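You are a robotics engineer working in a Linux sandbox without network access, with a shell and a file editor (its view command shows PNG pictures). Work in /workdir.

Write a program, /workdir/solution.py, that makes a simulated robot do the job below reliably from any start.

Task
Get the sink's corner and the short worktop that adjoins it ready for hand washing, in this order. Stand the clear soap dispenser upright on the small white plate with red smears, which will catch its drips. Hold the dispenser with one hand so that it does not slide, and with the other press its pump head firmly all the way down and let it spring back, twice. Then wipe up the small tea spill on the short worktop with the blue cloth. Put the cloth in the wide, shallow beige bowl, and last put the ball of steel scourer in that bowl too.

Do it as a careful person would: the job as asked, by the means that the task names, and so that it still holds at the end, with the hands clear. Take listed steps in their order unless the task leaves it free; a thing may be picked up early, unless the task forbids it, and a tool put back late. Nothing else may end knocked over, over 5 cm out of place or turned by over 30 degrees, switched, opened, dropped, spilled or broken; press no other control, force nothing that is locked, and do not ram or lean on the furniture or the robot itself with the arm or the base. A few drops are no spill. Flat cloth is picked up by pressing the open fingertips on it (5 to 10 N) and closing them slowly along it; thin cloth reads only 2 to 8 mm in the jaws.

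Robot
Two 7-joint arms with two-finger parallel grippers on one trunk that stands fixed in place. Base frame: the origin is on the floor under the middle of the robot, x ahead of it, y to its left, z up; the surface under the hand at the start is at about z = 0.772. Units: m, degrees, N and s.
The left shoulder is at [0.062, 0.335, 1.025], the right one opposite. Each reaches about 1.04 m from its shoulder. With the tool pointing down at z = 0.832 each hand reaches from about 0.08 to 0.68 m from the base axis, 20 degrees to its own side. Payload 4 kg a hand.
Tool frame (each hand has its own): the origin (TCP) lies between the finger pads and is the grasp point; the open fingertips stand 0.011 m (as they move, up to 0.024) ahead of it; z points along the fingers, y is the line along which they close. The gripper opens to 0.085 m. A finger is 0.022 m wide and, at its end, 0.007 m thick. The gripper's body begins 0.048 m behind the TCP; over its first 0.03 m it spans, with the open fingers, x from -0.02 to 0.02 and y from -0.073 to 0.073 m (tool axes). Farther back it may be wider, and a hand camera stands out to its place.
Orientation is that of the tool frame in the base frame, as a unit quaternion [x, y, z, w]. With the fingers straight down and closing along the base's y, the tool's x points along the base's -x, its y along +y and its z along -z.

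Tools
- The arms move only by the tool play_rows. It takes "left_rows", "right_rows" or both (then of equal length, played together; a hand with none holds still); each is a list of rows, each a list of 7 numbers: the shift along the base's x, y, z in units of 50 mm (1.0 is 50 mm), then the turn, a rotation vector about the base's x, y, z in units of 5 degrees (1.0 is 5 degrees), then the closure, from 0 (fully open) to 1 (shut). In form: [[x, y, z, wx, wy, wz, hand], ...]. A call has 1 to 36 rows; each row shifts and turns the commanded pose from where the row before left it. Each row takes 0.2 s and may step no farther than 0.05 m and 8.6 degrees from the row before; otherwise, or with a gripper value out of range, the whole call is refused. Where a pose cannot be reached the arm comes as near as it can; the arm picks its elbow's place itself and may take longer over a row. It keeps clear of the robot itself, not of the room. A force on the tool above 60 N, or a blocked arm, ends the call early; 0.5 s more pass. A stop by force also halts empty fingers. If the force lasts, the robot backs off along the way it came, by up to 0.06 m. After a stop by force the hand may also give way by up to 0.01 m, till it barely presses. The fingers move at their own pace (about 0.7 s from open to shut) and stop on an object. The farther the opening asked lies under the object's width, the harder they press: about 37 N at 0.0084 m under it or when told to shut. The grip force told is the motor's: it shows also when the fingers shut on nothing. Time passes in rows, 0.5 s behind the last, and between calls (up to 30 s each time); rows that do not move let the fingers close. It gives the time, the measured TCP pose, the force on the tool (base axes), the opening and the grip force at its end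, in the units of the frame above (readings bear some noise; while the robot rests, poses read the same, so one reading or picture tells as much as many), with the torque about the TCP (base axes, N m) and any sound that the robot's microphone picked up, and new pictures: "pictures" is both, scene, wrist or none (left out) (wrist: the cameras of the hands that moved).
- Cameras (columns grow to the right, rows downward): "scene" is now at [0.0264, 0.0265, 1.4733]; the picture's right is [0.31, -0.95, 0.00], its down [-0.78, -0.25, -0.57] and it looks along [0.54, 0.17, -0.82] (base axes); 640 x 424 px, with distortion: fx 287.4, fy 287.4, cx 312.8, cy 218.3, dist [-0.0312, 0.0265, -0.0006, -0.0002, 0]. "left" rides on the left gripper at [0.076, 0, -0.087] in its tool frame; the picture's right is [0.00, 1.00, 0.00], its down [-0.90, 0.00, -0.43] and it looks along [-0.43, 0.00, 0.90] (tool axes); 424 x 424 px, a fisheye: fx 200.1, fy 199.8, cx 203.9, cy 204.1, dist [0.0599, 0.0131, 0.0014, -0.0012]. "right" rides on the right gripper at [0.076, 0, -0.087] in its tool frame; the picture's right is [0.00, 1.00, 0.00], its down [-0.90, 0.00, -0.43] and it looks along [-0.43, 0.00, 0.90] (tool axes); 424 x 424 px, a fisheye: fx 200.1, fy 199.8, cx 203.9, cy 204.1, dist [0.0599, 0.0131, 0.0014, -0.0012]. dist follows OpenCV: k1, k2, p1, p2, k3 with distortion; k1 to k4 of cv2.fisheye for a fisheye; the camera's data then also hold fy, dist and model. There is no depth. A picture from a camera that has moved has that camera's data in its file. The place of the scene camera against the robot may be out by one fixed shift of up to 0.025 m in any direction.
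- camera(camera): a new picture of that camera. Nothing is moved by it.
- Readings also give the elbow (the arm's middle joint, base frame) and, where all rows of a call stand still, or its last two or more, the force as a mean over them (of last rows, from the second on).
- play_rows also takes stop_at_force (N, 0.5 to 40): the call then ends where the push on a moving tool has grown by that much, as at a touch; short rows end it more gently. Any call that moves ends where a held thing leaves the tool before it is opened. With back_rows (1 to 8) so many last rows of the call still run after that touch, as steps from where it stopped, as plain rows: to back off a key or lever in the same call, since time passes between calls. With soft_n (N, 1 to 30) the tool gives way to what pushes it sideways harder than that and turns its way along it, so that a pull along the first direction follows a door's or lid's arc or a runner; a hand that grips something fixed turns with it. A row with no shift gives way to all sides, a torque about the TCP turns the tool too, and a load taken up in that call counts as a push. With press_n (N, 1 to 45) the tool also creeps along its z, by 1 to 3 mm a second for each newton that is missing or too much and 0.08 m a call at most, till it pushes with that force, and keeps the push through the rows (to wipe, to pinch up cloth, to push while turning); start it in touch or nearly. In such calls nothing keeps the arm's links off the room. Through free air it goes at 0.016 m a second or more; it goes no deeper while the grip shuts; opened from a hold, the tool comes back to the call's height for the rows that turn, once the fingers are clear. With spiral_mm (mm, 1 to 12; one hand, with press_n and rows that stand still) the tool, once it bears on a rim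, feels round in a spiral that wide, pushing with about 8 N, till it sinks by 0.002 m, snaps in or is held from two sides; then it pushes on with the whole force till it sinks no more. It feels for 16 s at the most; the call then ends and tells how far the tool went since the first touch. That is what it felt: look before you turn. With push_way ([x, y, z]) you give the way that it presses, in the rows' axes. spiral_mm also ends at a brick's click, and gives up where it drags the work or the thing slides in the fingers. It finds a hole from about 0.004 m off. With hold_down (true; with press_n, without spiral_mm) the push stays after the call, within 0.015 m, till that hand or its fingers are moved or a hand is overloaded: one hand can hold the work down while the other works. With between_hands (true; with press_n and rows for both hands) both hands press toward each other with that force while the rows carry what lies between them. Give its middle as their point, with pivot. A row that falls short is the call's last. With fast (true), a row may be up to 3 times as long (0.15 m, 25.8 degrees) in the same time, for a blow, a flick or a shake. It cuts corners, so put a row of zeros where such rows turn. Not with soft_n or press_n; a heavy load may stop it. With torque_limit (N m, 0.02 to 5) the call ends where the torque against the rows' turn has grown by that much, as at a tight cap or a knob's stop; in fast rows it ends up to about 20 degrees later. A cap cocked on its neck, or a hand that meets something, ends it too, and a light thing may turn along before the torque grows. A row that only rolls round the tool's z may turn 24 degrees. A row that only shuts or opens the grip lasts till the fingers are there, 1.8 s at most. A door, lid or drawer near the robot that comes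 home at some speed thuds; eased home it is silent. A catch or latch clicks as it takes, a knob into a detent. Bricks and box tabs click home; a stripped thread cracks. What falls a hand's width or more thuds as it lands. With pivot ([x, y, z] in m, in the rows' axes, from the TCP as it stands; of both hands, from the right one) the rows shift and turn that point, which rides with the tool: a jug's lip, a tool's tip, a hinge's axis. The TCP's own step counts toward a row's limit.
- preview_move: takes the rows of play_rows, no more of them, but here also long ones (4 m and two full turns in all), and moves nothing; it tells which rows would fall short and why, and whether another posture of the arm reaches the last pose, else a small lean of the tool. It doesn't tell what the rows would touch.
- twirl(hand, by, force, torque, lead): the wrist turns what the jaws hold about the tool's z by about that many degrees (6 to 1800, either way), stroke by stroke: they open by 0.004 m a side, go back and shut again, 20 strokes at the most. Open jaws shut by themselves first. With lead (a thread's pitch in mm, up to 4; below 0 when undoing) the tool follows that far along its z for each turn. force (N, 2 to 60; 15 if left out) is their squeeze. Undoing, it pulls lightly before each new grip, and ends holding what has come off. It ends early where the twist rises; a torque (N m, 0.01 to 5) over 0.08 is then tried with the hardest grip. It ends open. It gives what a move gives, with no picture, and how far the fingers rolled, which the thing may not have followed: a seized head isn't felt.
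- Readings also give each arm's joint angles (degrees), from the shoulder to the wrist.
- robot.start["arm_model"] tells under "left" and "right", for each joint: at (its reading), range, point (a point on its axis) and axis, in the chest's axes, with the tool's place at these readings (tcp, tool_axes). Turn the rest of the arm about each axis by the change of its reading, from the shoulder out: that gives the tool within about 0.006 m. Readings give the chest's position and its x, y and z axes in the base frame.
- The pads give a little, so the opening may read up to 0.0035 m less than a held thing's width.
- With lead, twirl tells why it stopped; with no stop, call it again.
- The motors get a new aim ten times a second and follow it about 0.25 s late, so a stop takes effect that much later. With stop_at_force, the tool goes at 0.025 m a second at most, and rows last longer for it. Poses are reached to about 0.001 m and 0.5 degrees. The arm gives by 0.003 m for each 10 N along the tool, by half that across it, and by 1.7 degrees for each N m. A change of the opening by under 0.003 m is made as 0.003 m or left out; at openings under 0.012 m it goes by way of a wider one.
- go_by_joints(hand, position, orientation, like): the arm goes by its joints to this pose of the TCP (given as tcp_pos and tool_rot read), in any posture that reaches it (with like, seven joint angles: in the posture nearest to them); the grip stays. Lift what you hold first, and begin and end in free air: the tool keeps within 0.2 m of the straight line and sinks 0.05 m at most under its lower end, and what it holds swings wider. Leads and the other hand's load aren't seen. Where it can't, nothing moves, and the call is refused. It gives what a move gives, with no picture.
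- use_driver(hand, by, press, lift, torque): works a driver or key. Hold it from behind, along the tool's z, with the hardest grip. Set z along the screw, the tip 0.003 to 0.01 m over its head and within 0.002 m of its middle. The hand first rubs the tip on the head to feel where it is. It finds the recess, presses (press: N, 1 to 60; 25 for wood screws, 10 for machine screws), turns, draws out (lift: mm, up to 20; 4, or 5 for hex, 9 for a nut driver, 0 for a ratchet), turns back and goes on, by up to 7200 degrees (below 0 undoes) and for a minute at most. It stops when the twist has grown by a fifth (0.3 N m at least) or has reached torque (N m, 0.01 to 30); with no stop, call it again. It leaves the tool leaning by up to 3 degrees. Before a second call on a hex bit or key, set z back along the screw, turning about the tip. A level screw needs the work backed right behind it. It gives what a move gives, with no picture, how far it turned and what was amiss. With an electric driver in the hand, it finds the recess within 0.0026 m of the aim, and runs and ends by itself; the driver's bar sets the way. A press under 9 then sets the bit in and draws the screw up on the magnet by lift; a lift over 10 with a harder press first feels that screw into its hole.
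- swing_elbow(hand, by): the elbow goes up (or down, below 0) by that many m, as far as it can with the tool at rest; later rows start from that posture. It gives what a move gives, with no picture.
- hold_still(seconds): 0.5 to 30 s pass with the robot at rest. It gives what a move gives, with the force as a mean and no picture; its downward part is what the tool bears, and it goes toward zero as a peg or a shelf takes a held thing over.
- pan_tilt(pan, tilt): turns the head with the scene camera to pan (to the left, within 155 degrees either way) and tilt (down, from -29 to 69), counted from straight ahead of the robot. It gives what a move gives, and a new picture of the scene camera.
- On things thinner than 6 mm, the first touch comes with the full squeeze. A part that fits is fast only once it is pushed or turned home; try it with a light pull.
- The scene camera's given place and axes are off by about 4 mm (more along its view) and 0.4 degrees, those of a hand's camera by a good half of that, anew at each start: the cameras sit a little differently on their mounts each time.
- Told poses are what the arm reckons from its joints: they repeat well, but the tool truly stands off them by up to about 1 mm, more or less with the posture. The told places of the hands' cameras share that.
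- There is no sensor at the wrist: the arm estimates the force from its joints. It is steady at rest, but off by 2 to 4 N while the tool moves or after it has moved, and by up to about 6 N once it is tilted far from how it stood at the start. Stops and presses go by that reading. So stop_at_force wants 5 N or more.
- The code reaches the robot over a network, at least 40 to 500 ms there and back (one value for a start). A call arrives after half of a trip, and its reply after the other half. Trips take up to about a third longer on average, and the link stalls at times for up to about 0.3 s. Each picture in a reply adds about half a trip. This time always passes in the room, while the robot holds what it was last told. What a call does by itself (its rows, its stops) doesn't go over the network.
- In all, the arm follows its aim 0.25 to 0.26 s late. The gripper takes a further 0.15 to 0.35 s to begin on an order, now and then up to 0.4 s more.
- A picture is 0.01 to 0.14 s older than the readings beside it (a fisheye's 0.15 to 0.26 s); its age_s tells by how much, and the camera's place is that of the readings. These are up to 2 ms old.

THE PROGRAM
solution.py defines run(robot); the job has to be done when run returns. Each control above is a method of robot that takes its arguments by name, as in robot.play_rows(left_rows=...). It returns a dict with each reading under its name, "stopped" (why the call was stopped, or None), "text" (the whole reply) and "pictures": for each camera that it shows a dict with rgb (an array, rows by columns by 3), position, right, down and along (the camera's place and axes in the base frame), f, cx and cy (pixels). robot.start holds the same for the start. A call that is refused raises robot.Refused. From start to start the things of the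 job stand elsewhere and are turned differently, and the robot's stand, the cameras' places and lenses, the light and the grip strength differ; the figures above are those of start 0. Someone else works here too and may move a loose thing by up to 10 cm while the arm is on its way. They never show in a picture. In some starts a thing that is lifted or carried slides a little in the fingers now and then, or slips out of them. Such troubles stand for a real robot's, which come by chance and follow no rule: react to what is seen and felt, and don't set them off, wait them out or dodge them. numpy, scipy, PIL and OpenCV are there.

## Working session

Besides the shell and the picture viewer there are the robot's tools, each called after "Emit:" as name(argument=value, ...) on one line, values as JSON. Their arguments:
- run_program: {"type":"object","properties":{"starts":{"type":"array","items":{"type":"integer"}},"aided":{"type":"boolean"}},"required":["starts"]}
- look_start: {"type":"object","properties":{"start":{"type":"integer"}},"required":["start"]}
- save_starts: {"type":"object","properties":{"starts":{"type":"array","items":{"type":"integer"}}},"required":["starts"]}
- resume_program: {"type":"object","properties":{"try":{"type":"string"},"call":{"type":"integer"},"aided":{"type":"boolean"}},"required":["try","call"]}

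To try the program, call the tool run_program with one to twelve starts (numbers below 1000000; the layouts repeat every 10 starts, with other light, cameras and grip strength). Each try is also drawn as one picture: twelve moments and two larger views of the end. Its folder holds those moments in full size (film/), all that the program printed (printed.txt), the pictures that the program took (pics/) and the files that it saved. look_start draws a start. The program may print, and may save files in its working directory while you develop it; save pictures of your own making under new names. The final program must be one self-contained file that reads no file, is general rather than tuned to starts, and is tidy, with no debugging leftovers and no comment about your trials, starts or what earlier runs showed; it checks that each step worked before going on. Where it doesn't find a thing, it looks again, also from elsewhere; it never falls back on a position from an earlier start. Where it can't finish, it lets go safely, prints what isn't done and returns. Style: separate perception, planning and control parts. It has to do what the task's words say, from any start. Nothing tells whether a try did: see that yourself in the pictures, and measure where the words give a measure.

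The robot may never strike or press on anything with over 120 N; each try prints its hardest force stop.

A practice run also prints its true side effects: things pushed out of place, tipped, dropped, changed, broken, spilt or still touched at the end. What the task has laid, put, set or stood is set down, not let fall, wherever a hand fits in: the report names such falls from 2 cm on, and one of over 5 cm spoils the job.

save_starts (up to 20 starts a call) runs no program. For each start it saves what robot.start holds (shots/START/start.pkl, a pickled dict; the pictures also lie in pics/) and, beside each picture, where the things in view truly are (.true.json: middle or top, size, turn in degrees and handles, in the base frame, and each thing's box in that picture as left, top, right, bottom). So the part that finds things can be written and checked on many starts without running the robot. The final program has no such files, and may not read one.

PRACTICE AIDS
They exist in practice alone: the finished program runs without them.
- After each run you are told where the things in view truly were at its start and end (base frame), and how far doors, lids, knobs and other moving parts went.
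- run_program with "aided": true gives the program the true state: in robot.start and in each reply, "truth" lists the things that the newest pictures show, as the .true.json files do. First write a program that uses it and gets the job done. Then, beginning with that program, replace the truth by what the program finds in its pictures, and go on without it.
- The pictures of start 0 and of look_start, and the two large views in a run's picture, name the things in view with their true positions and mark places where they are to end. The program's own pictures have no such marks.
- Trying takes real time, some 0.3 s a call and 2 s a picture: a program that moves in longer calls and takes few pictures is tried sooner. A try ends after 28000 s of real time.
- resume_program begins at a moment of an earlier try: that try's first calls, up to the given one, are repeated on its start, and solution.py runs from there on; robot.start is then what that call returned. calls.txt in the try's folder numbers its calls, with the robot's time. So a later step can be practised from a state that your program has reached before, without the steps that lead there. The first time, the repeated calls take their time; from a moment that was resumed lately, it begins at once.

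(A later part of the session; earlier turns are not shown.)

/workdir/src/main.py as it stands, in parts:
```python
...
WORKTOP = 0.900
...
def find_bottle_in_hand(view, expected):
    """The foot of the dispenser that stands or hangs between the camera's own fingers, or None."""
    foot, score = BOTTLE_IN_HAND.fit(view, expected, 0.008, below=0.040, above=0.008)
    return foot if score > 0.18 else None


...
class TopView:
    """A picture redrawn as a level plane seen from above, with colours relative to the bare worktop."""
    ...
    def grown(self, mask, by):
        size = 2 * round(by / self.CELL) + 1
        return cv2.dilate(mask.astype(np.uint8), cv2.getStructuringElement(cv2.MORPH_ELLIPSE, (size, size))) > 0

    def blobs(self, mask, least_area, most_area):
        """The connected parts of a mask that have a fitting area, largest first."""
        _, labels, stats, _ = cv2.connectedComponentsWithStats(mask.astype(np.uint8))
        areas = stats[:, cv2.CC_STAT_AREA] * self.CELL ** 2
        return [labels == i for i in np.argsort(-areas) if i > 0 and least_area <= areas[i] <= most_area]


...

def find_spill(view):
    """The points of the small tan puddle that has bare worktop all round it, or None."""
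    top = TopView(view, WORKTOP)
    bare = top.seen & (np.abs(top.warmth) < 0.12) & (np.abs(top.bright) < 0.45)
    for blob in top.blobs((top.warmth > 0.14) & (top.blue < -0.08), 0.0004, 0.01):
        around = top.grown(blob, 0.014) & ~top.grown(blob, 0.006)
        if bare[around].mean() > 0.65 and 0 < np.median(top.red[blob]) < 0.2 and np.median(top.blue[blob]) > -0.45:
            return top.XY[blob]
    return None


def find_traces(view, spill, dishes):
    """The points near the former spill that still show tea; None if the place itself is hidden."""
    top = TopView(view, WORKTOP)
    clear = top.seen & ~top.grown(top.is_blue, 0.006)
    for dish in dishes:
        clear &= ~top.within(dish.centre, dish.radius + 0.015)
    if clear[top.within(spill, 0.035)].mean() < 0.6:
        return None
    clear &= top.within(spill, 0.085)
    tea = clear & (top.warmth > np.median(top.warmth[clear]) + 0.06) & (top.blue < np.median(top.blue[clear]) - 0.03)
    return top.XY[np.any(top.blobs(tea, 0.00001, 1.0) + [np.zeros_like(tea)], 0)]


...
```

```bash
cd /workdir && sed -n 520,1040p src/main.py
```

```text
        self.readings = robot.start
        self.closure = 0.0

    @property
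    def pose(self):
        return Pose(np.array(self.readings[f"{self.side}_tcp_pos"], float),
                    Rotation.from_quat(self.readings[f"{self.side}_tool_rot"]).as_matrix())

    @property
    def opening(self):
        return self.readings[f"{self.side}_width"]

    @property
    def push(self):
        """How hard the hand bears down."""
        return self.readings[f"{self.side}_contact_force"][2]

    @property
    def holding(self):
        return self.closure == 1 and self.opening > 0.001

    def look(self):
        return View(self.robot.camera(camera=self.side)["pictures"][self.side], self.opening)

    def _row(self, shift=(0, 0, 0), turn=(0, 0, 0), closure=None):
        return [*(float(s) / self.ROW_SHIFT for s in shift), *(float(t) / self.ROW_TURN for t in turn),
                float(self.closure if closure is None else closure)]

    @staticmethod
    def _difference(start, goal):
        return (goal.position - start.position,
                Rotation.from_matrix(goal.rotation @ start.rotation.T).as_rotvec(degrees=True))

    def _play(self, rows, **options):
        """Plays the rows. Only a guarded move may end early."""
        for first in range(0, len(rows), self.MOST_ROWS):
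            part = {f"{self.side}_rows": rows[first:first + self.MOST_ROWS]}
            self.readings = self.robot.play_rows(**part, pictures="none", **options)
            if self.readings["stopped"]:
                if "stop_at_force" in options:
                    return
                raise Mishap(f"the {self.side} hand was stopped: {self.readings['stopped']}")

    def _rows_to(self, goal, step):
        shift, turn = self._difference(self.pose, goal)
        count = max(1, math.ceil(np.linalg.norm(shift) / step), math.ceil(np.linalg.norm(turn) / 7.5))
        return [self._row(shift / count, turn / count)] * count

    def _is_at(self, goal, distance, angle):
        shift, turn = self._difference(self.pose, goal)
        return np.linalg.norm(shift) < distance and np.linalg.norm(turn) < angle

    def can_reach(self, poses):
        rows = [self._row(*self._difference(a, b)) for a, b in zip([self.pose] + poses, poses)]
        return f"{self.side} hand would fall short" not in self.robot.preview_move(**{f"{self.side}_rows": rows})

    def move(self, goal, step=0.04):
        """Goes straight to a pose. After a press the arm's aim lies off its pose, so the rest is made up for."""
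        for _ in range(3):
            if self._is_at(goal, 0.0015, 1.0):
                return
            self._play(self._rows_to(goal, step) + [self._row()])
        if not self._is_at(goal, 0.005, 3.0):
            raise Mishap(f"the {self.side} hand does not reach {goal.position.round(2)}")

    def shift(self, by, step=0.04):
        self.move(Pose(self.pose.position + by, self.pose.rotation), step)

    def change_posture(self, goal, joints):
        self.readings = self.robot.go_by_joints(
            hand=self.side, position=goal.position.tolist(),
            orientation=Rotation.from_matrix(goal.rotation).as_quat().tolist(), like=joints)

    def lower_to_touch(self, z, step=0.002):
        """Sinks slowly to a height, or till what it holds comes to rest."""
        goal = Pose(at_height(self.pose.position, z), self.pose.rotation)
        self._play(self._rows_to(goal, step), stop_at_force=8)

    def grip(self, closure):
        if closure != self.closure:
            self.closure = closure
            self._play([self._row()])

    def press(self, force, rows):
        self._play([self._row()] * rows, press_n=force, push_way=[0, 0, -1])

    def pinch(self, force):
        """Presses the open fingertips on cloth and closes them slowly along it."""
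        closures = [self.closure] * 8 + list(np.linspace(self.closure, 1, 8)) + [1, 1]
        self.closure = 1.0
        self._play([self._row(closure=c) for c in closures], press_n=force, push_way=[0, 0, -1])

    def rub(self, path, force):
        """Bears down where it stands and follows a level path from there."""
        steps = [self._row((dx, dy, 0)) for dx, dy in np.diff(path, axis=0)]
        self._play([self._row()] * 5 + steps, press_n=force, push_way=[0, 0, -1])


# ---------------------------------------------------------------------------------------------------------
# The job
# ---------------------------------------------------------------------------------------------------------

class Job:
    """The steps of the job. Each looks first and checks its result, so it can start afresh after a mishap."""

    BOTTLE_APPROACH = [(0.14, 0.11, 25), (0.16, 0.03, GRASP_PITCH), (0.08, 0.0, GRASP_PITCH)]
    CLOTH_CARRY, SCOURER_CARRY = BOWL_RIM + 0.06, BOWL_RIM + 0.04

    def __init__(self, robot):
        self.left, self.right = Hand(robot, "left"), Hand(robot, "right")
        self.plate = self.bottle = self.bowl = self.spill = None
        self.heading = None  # of the right hand, while its fingers are round the dispenser
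        self.nozzle = NozzleVotes()
        self.presses = 0

    # ---- looking for things and getting about

    @property
    def dishes(self):
        return [Obstacle(*dish) for dish in ((self.plate, PLATE_RADIUS, PLATE_RIM), (self.bowl, BOWL_RADIUS, BOWL_RIM))
                if dish[0] is not None]

    def obstacles_round(self, point):
        return ([dish for dish in self.dishes if apart(point, dish.centre) > dish.radius]
                + [Obstacle(self.bottle, BOTTLE_RADIUS + 0.005, self.bottle[2] + BOTTLE_HEIGHT)])

    def travel(self, goal):
        for pose in route(self.left.pose, goal, self.bottle):
            self.left.move(pose)

    def search(self, name, find, first=0):
        """Looks from one of the left hand's lookouts after the other."""
        for lookout in LEFT_LOOKOUTS[first:] + LEFT_LOOKOUTS[:first]:
            self.travel(lookout)
            found = find(self.left.look())
            if found is not None:
                return found
        raise Mishap(f"the {name} is not to be seen")

    def reachable_frame(self, point, frames, backs):
        for frame in frames:
            if self.left.can_reach([Pose(point - back * frame[:, 2], frame) for back in (*backs, 0)]):
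                return frame
        raise Mishap(f"the left hand does not reach {point.round(2)}")

    def home_in(self, name, find, found, z, frames_for, backs):
        """Nears a thing with the left hand in stages, and starts over whenever it is seen elsewhere.

        find gives the thing's middle or the points that it covers. Returns the pose at its middle.
        """
        def middle(points):
            return at_height(np.reshape(points, (-1, 2)).mean(0), z)

        for _ in range(6):
            point = middle(found)
            frame = self.reachable_frame(point, frames_for(found), backs)
            for back in backs:
                self.travel(Pose(point - back * frame[:, 2], frame))
                found = find(self.left.look())
                if found is None or apart(middle(found), point) > 0.018:
                    break
                point = middle(found)
            else:
                return Pose(point, frame)
            self.left.move(Pose(point - backs[0] * frame[:, 2], frame))
            if found is None:
                found = self.search(name, find)
        raise Mishap(f"the {name} does not stay in one place")

    def take_up_lookouts(self):
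        self.right.change_posture(RIGHT_LOOKOUTS[0], RIGHT_POSTURE)
        self.right.move(RIGHT_LOOKOUTS[0])
        self.travel(LEFT_LOOKOUTS[0])

    # ---- the dispenser

    def search_bottle(self):
        self.nozzle = NozzleVotes()
        for hand, lookouts in ((self.right, RIGHT_LOOKOUTS), (self.left, LEFT_LOOKOUTS[:3])):
            for lookout in lookouts:
                hand.move(lookout)
                view = hand.look()
                foot = find_bottle(view, (0.55, -0.15), 0.30, self.plate)
                if foot is not None:
                    self.nozzle.add(view, foot)
                    return foot
        raise Mishap("the dispenser is not to be seen standing")

    def reachable_heading(self, foot, stages):
        for heading in headings_at(foot, max((stage[0] for stage in stages), default=0)):
            if self.right.can_reach([side_grasp(foot, heading, *stage) for stage in stages + [()]]):
                return heading
        raise Mishap(f"the right hand does not reach {foot.round(2)}")

    def reach_round_bottle(self):
        """Brings the open right hand round the dispenser, and starts over whenever it is seen elsewhere."""
        foot = self.search_bottle()
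        for _ in range(6):
            heading = self.reachable_heading(foot, self.BOTTLE_APPROACH)
            for stage in self.BOTTLE_APPROACH:
                self.right.move(side_grasp(foot, heading, *stage))
                view = self.right.look()
                seen = find_bottle(view, foot, 0.13, self.plate)
                if seen is None or apart(seen, foot) > 0.015:
                    break
                foot = seen
                self.nozzle.add(view, foot)
            else:
                self.bottle, self.heading = foot, heading
                self.right.move(side_grasp(foot, heading), step=0.015)
                return
            for back in self.BOTTLE_APPROACH[:self.BOTTLE_APPROACH.index(stage)][::-1]:
                self.right.move(side_grasp(foot, heading, *back))
            self.nozzle = NozzleVotes()
            foot = self.search_bottle() if seen is None else seen
        raise Mishap("the dispenser does not stay in one place")

    def bottle_in_hand(self, view=None):
        foot = find_bottle_in_hand(view or self.right.look(), held_foot(self.right.pose))
        if foot is None:
            raise Mishap("the dispenser is not between the fingers")
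        return foot

    def grip_bottle(self):
        self.right.grip(1.0)
        if abs(self.right.opening - 2 * BOTTLE_RADIUS) > 0.006:
            raise Mishap("the fingers have not closed on the dispenser")

    def swing(self, foot, heading):
        """Turns the right hand about the dispenser's axis in short arcs, and the dispenser too if it is held."""
        if self.right.holding:
            self.nozzle.turn(heading - self.heading)
        for between in np.linspace(self.heading, heading, 1 + max(1, math.ceil(abs(heading - self.heading) / 40)))[1:]:
            self.right.move(side_grasp(foot, between), step=0.015)
        self.heading = heading

    def set_bottle_down(self, floor, slid=0.0):
        self.right.move(side_grasp(at_height(self.bottle, floor + slid + 0.003), self.heading), step=0.008)
        self.right.lower_to_touch(self.right.pose.position[2] - 0.003, step=0.001)
        self.right.grip(0.0)
        self.bottle = at_height(self.bottle, floor)

    def carry_bottle_to_plate(self):
        """Carries it just over the rim in short stages, and measures after each how far it has slid down."""
        def hang():
            return self.right.pose.position[2] - self.bottle_in_hand()[2]

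        carry = PLATE_RIM + 0.013
        first_hang, slid = hang(), 0.0
        goal_heading = self.reachable_heading(at_height(self.plate, PLATE_FLOOR), [])
        self.swing(at_height(self.bottle, carry), self.heading)
        for _ in range(25):
            now = hang() - first_hang
            gap = apart(self.bottle, self.plate)
            if now - slid > 0.003:
                slid = now
                if slid > 0.012 and gap > PLATE_RADIUS + BOTTLE_RADIUS + 0.01:
                    self.set_bottle_down(WORKTOP, slid)
                    raise Mishap("the dispenser has slid down in the fingers")
                self.swing(at_height(self.bottle, carry + slid), self.heading)
            elif gap < 0.006:
                self.plate = self.search("plate", find_plate)
                if apart(self.bottle, self.plate) < 0.012:
                    self.set_bottle_down(PLATE_FLOOR, now)
                    return
            else:
                stage = max(0.035, gap - PLATE_RADIUS - BOTTLE_RADIUS - 0.015)
                share = 1.0 if gap < 0.05 else stage / gap
                self.bottle = self.bottle + share * (at_height(self.plate, self.bottle[2]) - self.bottle)
                self.swing(at_height(self.bottle, carry + slid), self.heading + share * (goal_heading - self.heading))
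        raise Mishap("the dispenser does not get to the plate")

    def withdraw_right(self):
        self.right.grip(0.0)
        if self.heading is not None:
            self.heading = None
            self.right.shift(-0.11 * self.right.pose.rotation[:, 2], step=0.02)
        self.right.move(Pose(at_height(self.right.pose.position, OVER_BOTTLE), self.right.pose.rotation))
        self.right.move(RIGHT_LOOKOUTS[0])

    def stand_dispenser(self):
        """Ends with the dispenser standing free on the plate and the open right hand round it."""
        self.plate = self.search("plate", find_plate)
        self.reach_round_bottle()
        self.bottle_in_hand()
        self.plate = self.search("plate", find_plate)
        if apart(self.bottle, self.plate) > 0.03:
            self.grip_bottle()
            self.carry_bottle_to_plate()
        self.bottle = at_height(self.bottle_in_hand(), PLATE_FLOOR)
        self.aim_nozzle()
        self.plate = self.search("plate", find_plate)
        if apart(self.bottle_in_hand(), self.plate) > 0.035:
            raise Mishap("the dispenser is not in the middle of the plate")

    def look_at_nozzle(self):
        """Looks down on the nozzle with the left camera, from more sides if its direction is not clear."""
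        for dx, dy in ((0.0, 0.08), (0.11, 0.09), (0.07, 0.13)):
            point = at_height(self.bottle + (dx, dy, 0), OVER_BOTTLE + 0.01)
            pose = Pose(point, down_frame(easy_yaw(point), 8))
            if self.left.can_reach([pose]):
                self.left.move(pose)
                self.nozzle.add(self.left.look(), self.bottle)
                if self.nozzle.sure:
                    return

    def aim_nozzle(self):
        """Turns the dispenser stroke by stroke till its drips would fall on the plate, not on the holding hand."""
        headings = [h for h in headings_at(self.bottle, 0) if self.right.can_reach([side_grasp(self.bottle, h)])]
        lowest, highest = min(headings + [self.heading]), max(headings + [self.heading])
        self.left.grip(1.0)
        for _ in range(9):
            self.swing(self.bottle, (lowest + highest) / 2)
            self.look_at_nozzle()
            stroke = nozzle_stroke(self.nozzle.azimuth, lowest, highest)
            if stroke is None:
                break
            self.swing(self.bottle, stroke[0])
            self.grip_bottle()
            self.swing(self.bottle + 0.003 * UP, self.heading)
            self.swing(self.bottle + 0.003 * UP, stroke[1])
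            self.set_bottle_down(PLATE_FLOOR)
            self.bottle = at_height(self.bottle_in_hand(), PLATE_FLOOR)

    def pump_twice(self):
        if self.heading is None:
            self.stand_dispenser()
        self.grip_bottle()
        view = self.right.look()
        foot = self.bottle_in_hand(view)
        at_rest = pump_depth(view, foot)
        self.bottle = at_height(foot, PLATE_FLOOR)
        head = self.bottle + BOTTLE_HEIGHT * UP
        yaw = easy_yaw(head) + 8
        frame = self.reachable_frame(head + FINGERTIP * UP, down_frames(head, [yaw, yaw + 20], [8, 16, 24], []), [0.05])
        above, just_above = (Pose(head + gap * UP - FINGERTIP * frame[:, 2], frame) for gap in (0.05, 0.008))
        self.left.grip(1.0)
        self.left.move(above)
        while self.presses < 2:
            self.left.move(just_above, step=0.015)
            self.left.press(24, rows=12)
            sunk = just_above.position[2] - 0.008 - self.left.pose.position[2]
            bottomed = self.left.push > 16 and abs(sunk - PUMP_TRAVEL) < 0.004
            if bottomed or pump_depth(self.right.look(), foot) - at_rest > PUMP_TRAVEL - 0.0015:
                self.presses += 1
            else:
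                raise Mishap("the pump head did not go all the way down")
            self.left.move(above, step=0.015)
            if all(pump_depth(self.right.look(), foot) - at_rest > 0.003 for _ in range(4)):
                raise Mishap("the pump head did not spring back")
        self.travel(LEFT_LOOKOUTS[0])
        self.left.grip(0.0)
        self.withdraw_right()
        self.check_dispenser()

    def check_dispenser(self):
        self.plate = self.search("plate", find_plate)
        self.bottle = self.search_bottle()
        if apart(self.bottle, self.plate) > 0.05:
            raise Mishap("the dispenser does not stand on the plate")

    # ---- the cloth and the scourer

    def look_over_worktop(self):
        self.bowl = self.search("bowl", find_bowl)
        self.plate = self.search("plate", find_plate)

    def take_cloth(self):
        def frames_for(cells):
            point = at_height(cells.mean(0), WORKTOP + 0.02)
            return down_frames(point, cloth_yaws(cells), [0, 10, 20], self.obstacles_round(point))

        self.look_over_worktop()
        cells = self.search("cloth", find_cloth)
        self.left.grip(0.47)
        grasp = self.home_in("cloth", find_cloth, cells, WORKTOP + 0.03, frames_for, [0.11, 0.06])
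        in_bowl = apart(grasp.position, self.bowl) < BOWL_RADIUS
        self.left.move(Pose(grasp.position + (0.02 if in_bowl else 0) * UP, grasp.rotation), step=0.015)
        self.left.pinch(7)
        self.left.move(Pose(at_height(grasp.position, self.CLOTH_CARRY), grasp.rotation), step=0.015)
        self.still_holding("cloth")

    def still_holding(self, name):
        if not self.left.holding:
            raise Mishap(f"the {name} is not in the fingers")

    def wipe_once(self, cells):
        yaw = easy_yaw(cells.mean(0)) + 5
        path = wiping_path(cells, yaw, self.dishes)
        start = at_height(path[0], WORKTOP + FINGERTIP + 0.009)
        frame = down_frame(yaw)
        self.travel(Pose(at_height(start, self.CLOTH_CARRY), frame))
        self.still_holding("cloth")
        self.left.move(Pose(start, frame), step=0.015)
        self.left.rub(path, 7)
        self.left.move(Pose(at_height(path[-1], self.CLOTH_CARRY), frame), step=0.02)
        self.still_holding("cloth")

    def traces_left(self):
        """Looks at the place of the spill from beyond it, where the hanging cloth does not hide it."""
        centre = self.spill.mean(0)
        for beyond, rise in ((0.11, 0.01), (0.13, 0.08)):
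            yaw = easy_yaw(centre) + 15
            self.travel(Pose(at_height(centre, self.CLOTH_CARRY + rise) + beyond * bearing(yaw), down_frame(yaw)))
            view = self.left.look()
            plate = find_plate(view)
            self.plate = self.plate if plate is None else plate
            traces = find_traces(view, centre, self.dishes)
            if traces is not None:
                return traces
        raise Mishap("the place of the spill is hidden")

    def wipe_spill(self):
        if self.spill is None:
            self.spill = self.search("spill", find_spill)
        self.take_cloth()
        traces = self.traces_left()
        for done in range(6):
            self.wipe_once(np.vstack([self.spill, traces]) if done < 2 else traces)
            traces = self.traces_left()
            if done > 0 and len(traces) == 0:
                return
        print("A mark near the spill does not come off with the cloth.")

    def set_in_bowl(self, name, carry, lowest, release):
        """Sets what the left hand holds down in the middle of the bowl, and returns a look from above."""
        def frames_for(bowl):
            return [down_frame(easy_yaw(bowl) + more) for more in (0, 20, 40)]

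        over = self.home_in("bowl", find_bowl, self.bowl, carry, frames_for, [0.0])
        self.bowl = over.position[:2]
        self.left.move(over)
        self.still_holding(name)
        self.left.move(Pose(at_height(self.bowl, lowest + 0.015), over.rotation), step=0.015)
        self.left.lower_to_touch(lowest, step=0.003)
        self.left.grip(release)
        self.left.move(Pose(at_height(self.bowl, BOWL_RIM + 0.15), over.rotation), step=0.02)
        view = self.left.look()
        bowl = find_bowl(view)
        self.bowl = self.search("bowl", find_bowl) if bowl is None else bowl
        return view

    def cloth_in_bowl(self, view):
        cells = find_cloth(view, BOWL_FLOOR + 0.012)
        return cells is not None and np.percentile(apart(cells, self.bowl), 98) < BOWL_RADIUS - 0.005

    def scourer_in_bowl(self, view):
        centre = find_scourer(view, self.plate, BOWL_FLOOR + 0.018)
        return centre is not None and apart(centre, self.bowl) < BOWL_RADIUS - 0.04

    def put_cloth_in_bowl(self):
        if not self.left.holding:
            self.take_cloth()
        view = self.set_in_bowl("cloth", self.CLOTH_CARRY, BOWL_FLOOR + FINGERTIP + 0.008, release=0.4)
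        if not self.cloth_in_bowl(view):
            raise Mishap("the cloth does not lie inside the bowl")

    def take_scourer(self):
        def find(view):
            return find_scourer(view, self.plate)

        def frames_for(centre):
            point = at_height(centre, WORKTOP + 0.026)
            yaws = [max(easy_yaw(point) - 12, 0) + more for more in (0, 30, 60, 90)]
            lean = np.clip(150 * (centre[0] - 0.55), 0, 22)
            return down_frames(point, yaws, [lean, lean + 10], self.obstacles_round(point))

        self.left.grip(0.0)
        centre = self.search("scourer", find, first=1)
        grasp = self.home_in("scourer", find, centre, WORKTOP + 0.026, frames_for, [0.11, 0.05])
        point = grasp.position - 0.013 * at_height(grasp.rotation[:, 2], 0)
        self.left.move(Pose(point, grasp.rotation), step=0.012)
        self.left.grip(1.0)
        if not 0.03 < self.left.opening < 0.07:
            raise Mishap("the fingers have not closed on the scourer")
        self.left.move(Pose(at_height(point - 0.06 * grasp.rotation[:, 2], self.SCOURER_CARRY), grasp.rotation), 0.015)
        self.still_holding("scourer")

    def put_scourer_in_bowl(self):
        self.take_scourer()
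        view = self.set_in_bowl("scourer", self.SCOURER_CARRY, BOWL_FLOOR + 0.028, release=0.1)
        if not self.scourer_in_bowl(view):
            raise Mishap("the scourer does not lie inside the bowl")

    # ---- clearing the hands

    def let_go(self):
        """Sets down whatever the hands hold, where it is, and takes them up and away."""
        if self.left.holding:
            self.left.lower_to_touch(WORKTOP + FINGERTIP + 0.002, step=0.004)
        self.left.grip(max(0.0, 0.6 - self.left.opening / 0.085))
        self.left.move(Pose(at_height(self.left.pose.position, OVER_BOTTLE + 0.02), self.left.pose.rotation), 0.02)
        self.left.move(LEFT_LOOKOUTS[0])
        if self.right.holding:
            self.right.lower_to_touch(WORKTOP + GRASP_HEIGHT)
        self.withdraw_right()


def run(robot):
    job = Job(robot)
    steps = [("get the hands ready", job.take_up_lookouts),
             ("stand the dispenser on the plate", job.stand_dispenser),
             ("press the pump twice", job.pump_twice),
             ("wipe up the spill", job.wipe_spill),
             ("put the cloth in the bowl", job.put_cloth_in_bowl),
             ("put the scourer in the bowl", job.put_scourer_in_bowl)]
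    failures = 0
    while steps and failures < 6:
        try:
            steps[0][1]()
            steps, failures = steps[1:], 0
        except (Mishap, robot.Refused) as mishap:
            failures += 1
            print(f"Could not {steps[0][0]}: {mishap}.")
            try:
                job.let_go()
            except (Mishap, robot.Refused) as further:
                print(f"Could not clear the hands: {further}.")
    print("Not done: " + "; ".join(name for name, _ in steps) + "." if steps else "The job is done.")
```

```bash
cd /workdir && cat dev/devtail.py tools/mk.sh dev/t16.py dev/t17.py dev/data.py tools/sheet.py tools/reps.py; ls runs
```

```text
# ===== development wrapper (not part of the final program) =====
import pickle as _pk, time as _time, traceback as _tb
_run = run
def run(robot):
    log = open('log.txt', 'w'); st = dict(t=0, n=0, truth={}, last=robot.start, calls=0)
    def L(*a): print('%6.1f c%d' % (st['t'], st['calls']), *a, file=log, flush=True)
    def fmt(o):
        if isinstance(o, np.ndarray) and o.ndim == 2: return 'cells%d@%s' % (len(o), o.mean(0).round(4) if len(o) else '')
        return o.round(4) if isinstance(o, np.ndarray) else o
    class Proxy:
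        start = robot.start; Refused = robot.Refused
        def __getattr__(s, name):
            def call(**kw):
                r = getattr(robot, name)(**kw); st['calls'] += 1
                for t in r.get('truth', []) or []: st['truth'][t['name']] = t
                if 't' in r and 'left_tcp_pos' in r: st['t'] = r['t']; st['last'] = r
                if name == 'camera':
                    st['n'] += 1
                    _pk.dump(dict(st['last'], pictures=r['pictures'], truth=r.get('truth', []), alltruth=st['truth'], tag=st.get('tag')), open('rep_%03d.pkl' % st['n'], 'wb'))
                    L('  pic', st['n'], kw['camera'], ' '.join('%s%s' % (t['name'].split()[-1][:4], t['centre']) + ('y%d' % (t['yaw'] - 61) if 'disp' in t['name'] else '') for t in r.get('truth', []) if 'pump' not in t['name'] and t['name'].split()[-1] in ('dispenser','plate','cloth','bowl','scourer')))
                elif name == 'preview_move':
                    if 'short' in r['text']: L('  preview', r['text'][:150])
                else:
                    h = 'left' if 'left_rows' in kw or kw.get('hand') == 'left' else 'right'
                    L('  ', h[0].upper(), len(kw.get(h + '_rows', [])), {k: v for k, v in kw.items() if k in ('press_n', 'stop_at_force')} or '', r[h + '_tcp_pos'], 'w', r[h + '_width'], 'F', r[h + '_contact_force'], 'q', [round(a) for a in r[h + '_joint angles']], r['stopped'] or '')
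                return r
            return call
    g = globals()
    for name in [n for n in g if n.startswith('find_') or n in ('pump_depth', 'nozzle_stroke')]:
        def wrapf(f, name):
            def w(*a, **k):
                o = f(*a, **k); L(' ', name, fmt(o)); return o
            return w
        g[name] = wrapf(g[name], name)
    _add = NozzleVotes.add
    def add(s, *a):
        b = s.votes.copy(); _add(s, *a); d = s.votes - b; L('  nozzle', s.AZIMUTHS[d.argmax()], round(d.max(), 2), '->', s.azimuth, s.sure)
    NozzleVotes.add = add
    for name in ['stand_dispenser', 'reach_round_bottle', 'carry_bottle_to_plate', 'aim_nozzle', 'pump_twice', 'wipe_spill', 'take_cloth', 'wipe_once', 'put_cloth_in_bowl', 'take_scourer', 'set_in_bowl', 'let_go']:
        def wrapm(f, name):
            def w(s, *a, **k):
                st['tag'] = name; L('==', name)
                try: return f(s, *a, **k)
                except Mishap as e: L('!! MISHAP', name, e); raise
            return w
        setattr(Job, name, wrapm(getattr(Job, name), name))
    try: _run(Proxy())
    except Exception: L(_tb.format_exc()); raise
    print('t', st['t'], 'pics', st['n'], 'calls', st['calls'])
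#!/bin/sh
cd /workdir && cat src/main.py dev/devtail.py > solution.py && python -m py_compile solution.py
import sys,time; sys.path.insert(0,'dev'); sys.path.insert(0,'src')
from data import *
from main import *
import main
D='clear soap dispenser'
def foot(r): t=r['alltruth'][D]; return np.array([*t['centre'][:2],t['foot_top_z'][0]])
def V(r,cam): return View(r['pictures'][cam], r.get(cam+'_width'))
if __name__=='__main__':
    R=[reps(run) for run in RUNS]
    def E(p,f): return '  -' if p is None else '%3.0f'%(1000*apart(p,f))
    for tag,cam,k in [('survey','right',0),('survey','right',1),('high','right',1),('pre2','right',1),('after','right',0),('after','left',0)]:
        print(tag,cam,[E(find_bottle(V(r,cam),(0.55,-0.15) if tag in('survey','after') else foot(r),0.3 if tag in('survey','after') else 0.13,T(r,'side plate')),foot(r)) for r in [tagged(rs,tag,cam)[k] for rs in R]])
    for tag,k in [('at',1),('lift',1),('over',0),('placed',0),('hold',0),('pressed',0)]:
        out=[]
        for rs in R:
            r=tagged(rs,tag,'right')[k]; f=foot(r); g=held_foot(Pose(np.array(r['right_tcp_pos']),Rotation.from_quat(r['right_tool_rot']).as_matrix()))
            p,s=BOTTLE_IN_HAND.fit(V(r,'right'),g,0.008,0.04,0.008); e=1000*(p-f); out.append('%2.0f,%2.0f,%4.1f/%.2f'%(e[0],e[1],e[2],s))
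        print('%-7s'%tag,' '.join(out))
    print('absent',[round(BOTTLE_IN_HAND.fit(V(r,'right'),held_foot(Pose(np.array(r['right_tcp_pos']),Rotation.from_quat(r['right_tool_rot']).as_matrix())),0.008,0.04,0.008)[1],2) for rs in R for r in tagged(rs,'pre2','right')])
    for tag,k in [('hold',0),('pressed',0),('released',0),('pressed',1)]:
        out=[]
        for rs in R:
            r=tagged(rs,'hold','right')[0]; p=find_bottle_in_hand(V(r,'right'),foot(r)); r=tagged(rs,tag,'right')[k]; out.append('%4.1f'%(1000*(pump_depth(V(r,'right'),p)-r['alltruth']['soap pump']['now'])))
        print('%-9s'%tag,' '.join(out))
    for tag in ['survey','after','spill','scsurvey']:
        print('spill',tag,[(lambda c:c is not None and (len(c),*(c.mean(0)-T(rs[3],'side plate')[:2]).round(2).tolist()))(find_spill(V(tagged(rs,tag,'left')[0],'left'))) for rs in R])
    for k in (0,1):
        out=[]
        for rs in R:
            r=tagged(rs,'wiped','left')[k]; c=find_spill(V(tagged(rs,'survey','left')[0],'left')).mean(0); t=find_traces(V(r,'left'),c,[Obstacle(T(r,'side plate')[:2],0.1,0),Obstacle(T(r,'pasta bowl')[:2],0.115,0)]); out.append(t is not None and len(t))
        print('traces',out)
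    print(side_frame(75,35).round(2), down_frame(10,22).round(2))
import sys; sys.path.insert(0,'dev')
from t16 import *
rows=[]
for run in RUNS:
    rs=reps(run); pl=T(rs[3],'side plate')[:2]
    for tag,cam in [('survey','left'),('after','left'),('scsurvey','left'),('cloth1','left'),('survey','right'),('end','left'),('over','left'),('bowl1','left')]:
        top=TopView(V(tagged(rs,tag,cam)[0],cam),WORKTOP); bare = top.seen & (np.abs(top.warmth) < 0.12) & (np.abs(top.bright) < 0.45)
        for blob in top.blobs((top.warmth > 0.14) & (top.blue < -0.08), 0.0004, 0.01):
            around = top.grown(blob, 0.014) & ~top.grown(blob, 0.006); c=top.XY[blob].mean(0)
            rows.append((apart(c,pl+[-0.04,0.23])<0.03,bare[around].mean(),np.median(top.red[blob]),np.median(top.blue[blob]),np.percentile(top.warmth[blob],90),np.median(top.bright[blob])-np.median(top.bright[around]),*c))
a=np.array(rows); np.set_printoptions(linewidth=200,suppress=True)
print(a[a[:,0]==1].min(0).round(2),a[a[:,0]==1].max(0).round(2))
b=a[(a[:,0]==0)&(a[:,1]>0.5)]; print(len(b)); print(b[np.argsort(b[:,4])][:12].round(2))
import pickle,glob,numpy as np
RUNS=sorted(glob.glob('/workdir/runs/008_*')+glob.glob('/workdir/runs/009_*'),key=lambda s:int(s.split('start')[1]))
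def reps(run): return [pickle.load(open(f,'rb')) for f in sorted(glob.glob(run+'/rep_*.pkl'))]
def tagged(rs,tag,cam): return [r for r in rs if r.get('tag')==tag and cam in r['pictures']]
def T(r,n): return np.array(r['alltruth'][n]['centre'])
import pickle,sys,glob
from PIL import Image,ImageDraw
run,cam,out=sys.argv[1:4]; sel=[int(a) for a in sys.argv[4:]]
ims=[]
for f in sorted(glob.glob(run+'/rep_*.pkl')):
    k=int(f[-7:-4])
    if sel and k not in sel: continue
    r=pickle.load(open(f,'rb'))
    if cam in r['pictures']:
        im=Image.fromarray(r['pictures'][cam]['rgb']); ImageDraw.Draw(im).text((4,4),str(k),fill=(255,255,0)); ims.append(im)
w,h=ims[0].size; n=min(len(ims),2 if w>500 else 3)
S=Image.new('RGB',(w*n,h*((len(ims)+n-1)//n)))
for i,im in enumerate(ims): S.paste(im,((i%n)*w,(i//n)*h))
S.save(out)
import pickle,sys,glob
for f in sorted(glob.glob(sys.argv[1]+'/rep_*.pkl')):
    r=pickle.load(open(f,'rb'))
    th={t['name']:t for t in r.get('truth',[])}
    print(f[-7:-4],r.get('t'),list(r['pictures']),r.get('right_tcp_pos'),r.get('right_width'),[(th[n]['centre'],th[n].get('tilt'),th[n].get('yaw')) for n in sys.argv[2:] if n in th])
002_start0
003_start0
003_start1
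003_start2
003_start6
004_start1
005_start2
006_start2
007_start0
007_start3
007_start4
007_start5
008_start10
008_start14
009_start11
009_start12
009_start13
009_start15
009_start16
009_start17
009_start18
009_start19
```

```bash
cd /workdir && python - <<'E'
s=open('src/main.py').read()
old=s[s.index("def find_spill(view):"):s.index("def find_traces")]
new='''def find_spill(view):
    """The points of the small, pale tan puddle that has bare worktop all round it, or None."""
    top = TopView(view, WORKTOP)
    bare = top.seen & (np.abs(top.warmth) < 0.12) & (np.abs(top.bright) < 0.45)
    for blob in top.blobs((top.warmth > 0.14) & (top.blue < -0.08), 0.0004, 0.01):
        around = top.grown(blob, 0.014) & ~top.grown(blob, 0.006)
        hue = np.median(top.red[blob]) / -np.median(top.blue[blob])
        darker = np.median(top.bright[around]) - np.median(top.bright[blob])
        if bare[around].mean() > 0.68 and 0.25 < hue < 0.7 and np.percentile(top.warmth[blob], 90) < 0.45 and darker > 0.15:
            return top.XY[blob]
    return None


'''
s=s.replace(old,new).replace("return foot if score > 0.18 else None","return foot if score > 0.2 else None")
open('src/main.py','w').write(s)
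E
time python dev/t16.py
```

```text
survey right ['  2', '  5', '  4', '  1', '  2', '  1', '  2', '  5', '  4', '  4']
survey right ['  1', '  2', '  3', '  2', '  6', '  2', '  6', '  5', '  6', '  1']
high right ['  4', '  3', '  2', '  3', '  3', '  0', '  1', '  3', '  2', '  1']
pre2 right ['  2', '  2', '  3', '  3', '  2', '  1', '  2', '  2', '  2', '  1']
after right ['  5', '  4', '  3', '  3', '  7', '  4', '  2', '  2', '  2', '  1']
after left ['  7', '  5', '  -', '  5', '  4', '  3', '  -', '  1', '  -', '  3']
at       1, 1,-2.5/0.41  0, 1,-0.9/0.46  0, 3,-1.9/0.48  2, 5,-2.8/0.39  1,-2, 3.8/0.48 -1,-2, 0.6/0.48 -0, 1,-0.4/0.47 -0, 1, 0.3/0.52 -1,-1,-0.7/0.42 -0, 0,-0.1/0.43
lift    -0, 1,-1.4/0.43  1, 0,-0.3/0.46 -1, 3,-0.7/0.47  1, 4,-2.3/0.44  0,-2, 4.5/0.50 -1,-1,-0.1/0.49 -0, 0,-0.0/0.48  0, 1, 0.1/0.51 -1,-2,-0.6/0.42  0,-1, 1.4/0.28
over     0,-0,-1.5/0.47  1, 1,-0.9/0.46 -2, 3,-1.3/0.46 -1, 3,-1.5/0.45  1,-2, 3.7/0.43  0,-2, 0.1/0.41  0,-0,-0.6/0.43 -2, 1, 1.1/0.45 -1,-0,-1.1/0.36 -1, 2,-0.6/0.29
placed   1,-0,-1.9/0.41  1, 0,-0.1/0.44 -2, 2,-1.5/0.45 -0, 3,-1.8/0.45  1,-2, 3.9/0.42  0,-3, 0.5/0.41 -0, 1,-0.7/0.39 -1, 3,-0.3/0.41 -2, 0,-1.1/0.36 -0, 1, 0.3/0.38
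hold     1,-0,-1.6/0.43  0, 1,-0.7/0.45 -2, 2,-1.4/0.46 -1, 4,-1.8/0.43  1,-2, 4.0/0.39  0,-2, 0.2/0.40 -0, 1,-0.5/0.40 -1, 2,-0.2/0.42 -2, 0,-0.8/0.37 -0, 1, 0.0/0.43
pressed  1, 0,-2.0/0.38  1, 1,-0.8/0.41 -2, 3,-1.5/0.43 -0, 4,-1.9/0.43  1,-2, 4.1/0.41  0,-2, 0.2/0.37 -0, 1,-1.0/0.38 -0, 1,-0.3/0.39 -2,-0,-0.9/0.30 -0, 1,-0.2/0.37
absent [np.float64(0.18), np.float64(0.15), np.float64(0.14), np.float64(0.24), np.float64(0.21), np.float64(0.12), np.float64(0.2), np.float64(0.16), np.float64(0.11), np.float64(0.11), np.float64(0.15), np.float64(0.12), np.float64(0.18), np.float64(0.17), np.float64(0.16), np.float64(0.12), np.float64(0.12), np.float64(0.13), np.float64(0.12), np.float64(0.14)]
hold      -0.2 -0.2 -0.2 -0.2  0.3  0.3  0.3  0.8  0.5  0.0
pressed   -0.2  0.0  0.0  0.3  0.0  0.3  1.0  0.3  0.5  0.3
released  -0.3 -0.2 -0.2 -0.2  0.2  0.1  0.7  0.8  0.7  0.2
pressed    0.0  0.3  0.0  0.3  0.0  0.3  1.5  0.5  0.5  0.3
spill survey [(587, -0.04, 0.23), (587, -0.04, 0.23), (582, -0.04, 0.22), (599, -0.04, 0.23), (584, -0.04, 0.23), (599, -0.04, 0.23), (442, -0.04, 0.23), (472, -0.04, 0.23), (590, -0.04, 0.23), (604, -0.04, 0.23)]
spill after [(579, -0.04, 0.23), (594, -0.04, 0.23), (582, -0.04, 0.22), (590, -0.04, 0.23), (584, -0.04, 0.23), (593, -0.04, 0.23), (451, -0.04, 0.23), (467, -0.04, 0.23), (592, -0.04, 0.23), (461, -0.04, 0.23)]
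spill spill [(567, -0.04, 0.23), (599, -0.04, 0.23), (595, -0.04, 0.22), (594, -0.04, 0.23), (582, -0.04, 0.23), (598, -0.04, 0.23), (471, -0.04, 0.23), (474, -0.04, 0.23), (583, -0.04, 0.23), (485, -0.04, 0.23)]
spill scsurvey [False, False, False, False, False, False, False, False, False, False]
traces [48, 93, 95, 118, 160, 64, 64, 63, 80, 118]
traces [0, 0, 0, 0, 0, 0, 0, 0, 0, 0]
[[ 0.15  0.97  0.21]
 [ 0.55 -0.26  0.79]
 [ 0.82  0.   -0.57]] [[-0.91 -0.17  0.37]
 [-0.16  0.98  0.07]
 [-0.37  0.   -0.93]]
real	0m38.897s
user	0m35.522s
sys	0m3.065s
```

View /workdir/start0/pics/000_scene.png

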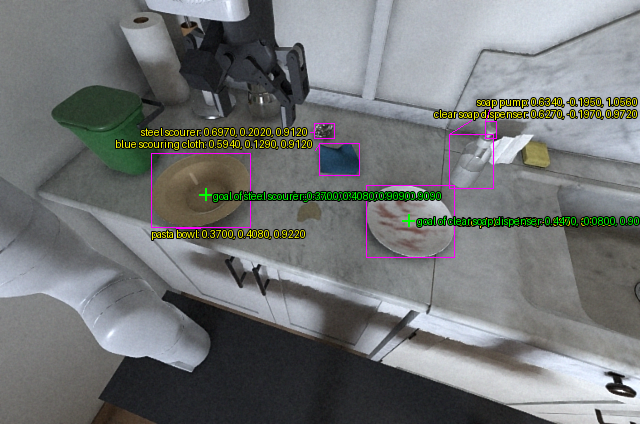

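```bash
cd /workdir && tools/mk.sh && echo ok
```

```text
ok
```

Emit:
run_program(starts=[0], aided=true)

```text
start 0: the program ran to its end; ended at 253 s after 150 calls; force stops 0; side effects: none; picture: runs/010_start0/film.png
truly, at the start (base frame, m): clear soap dispenser middle [0.627, -0.197, 0.972], turned 77.0 degrees; side plate middle [0.447, -0.08, 0.91], turned -90.0 degrees; soap pump middle [0.634, -0.195, 1.056], slid to -0.0 (shut 0.0, open 0.009); blue scouring cloth middle [0.594, 0.129, 0.912], its own corners [[0.539, 0.162, 0.901], [0.561, 0.072, 0.901], [0.639, 0.106, 0.931], [0.639, 0.192, 0.901]], 94% lying open; pasta bowl middle [0.37, 0.408, 0.922], turned -170.0 degrees; steel scourer middle [0.697, 0.202, 0.912], turned -26.0 degrees; cold tap middle [0.705, -0.764, 1.154], turned to 0.0 degrees (shut 0.0, open 90.0)
truly, at the end (base frame, m): clear soap dispenser middle [0.444, -0.077, 0.978], turned 142.0 degrees; side plate middle [0.448, -0.08, 0.91], turned -90.0 degrees; soap pump middle [0.446, -0.069, 1.062], slid to -0.0 (shut 0.0, open 0.009); blue scouring cloth middle [0.367, 0.418, 0.919], its own corners [[0.321, 0.406, 0.907], [0.349, 0.362, 0.907], [0.417, 0.412, 0.924], [0.388, 0.488, 0.946]], 86% lying open; pasta bowl middle [0.37, 0.408, 0.922], turned -170.0 degrees; steel scourer middle [0.379, 0.405, 0.928], turned 15.0 degrees; food waste caddy lid middle [0.429, 0.67, 1.065], turned to -0.0 degrees (shut 0.0, open 108.0); food waste caddy middle [0.43, 0.67, 0.979], turned -90.0 degrees; food waste caddy handle middle [0.505, 0.669, 1.025], turned to -94.0 degrees (shut -94.0, open 94.0); creased paper towel middle [0.729, -0.287, 0.932], its own corners [[0.725, -0.225, 0.9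], [0.762, -0.316, 0.9], [0.781, -0.339, 0.961], [0.711, -0.247, 0.973]], 29% lying open; yellow sponge middle [0.782, -0.388, 0.911]; spent kitchen roll core middle [0.72, 0.58, 1.024], turned -90.0 degrees; knob middle [0.72, 0.58, 1.175], turned -90.0 degrees; coffee pot middle [0.74, 0.39, 1.0], turned -120.0 degrees; kitchen roll stand middle [0.72, 0.58, 1.037], turned -90.0 degrees
truly, parts that move: soap pump slides from 0 (shut) to 9 (open) mm: -0 at the start, -0 to 9 on the way, -0 at the end; cold tap turns from 0 (shut) to 90 (open) degrees: 0 at the start, 0 to 0 on the way, 0 at the end; right pan cupboard door turns from 0 (shut) to 108 (open) degrees: 0 at the start, 0 to 0 on the way, 0 at the end; food waste caddy lid turns from 0 (shut) to 108 (open) degrees: -0 at the start, -0 to -0 on the way, -0 at the end; food waste caddy handle turns from -94 (shut) to 94 (open) degrees: -94 at the start, -94 to -94 on the way, -94 at the end; left pan cupboard door turns from 0 (shut) to 108 (open) degrees: 0 at the start, 0 to 0 on the way, 0 at the end
The job is done.
t 252.1 pics 43 calls 150
```

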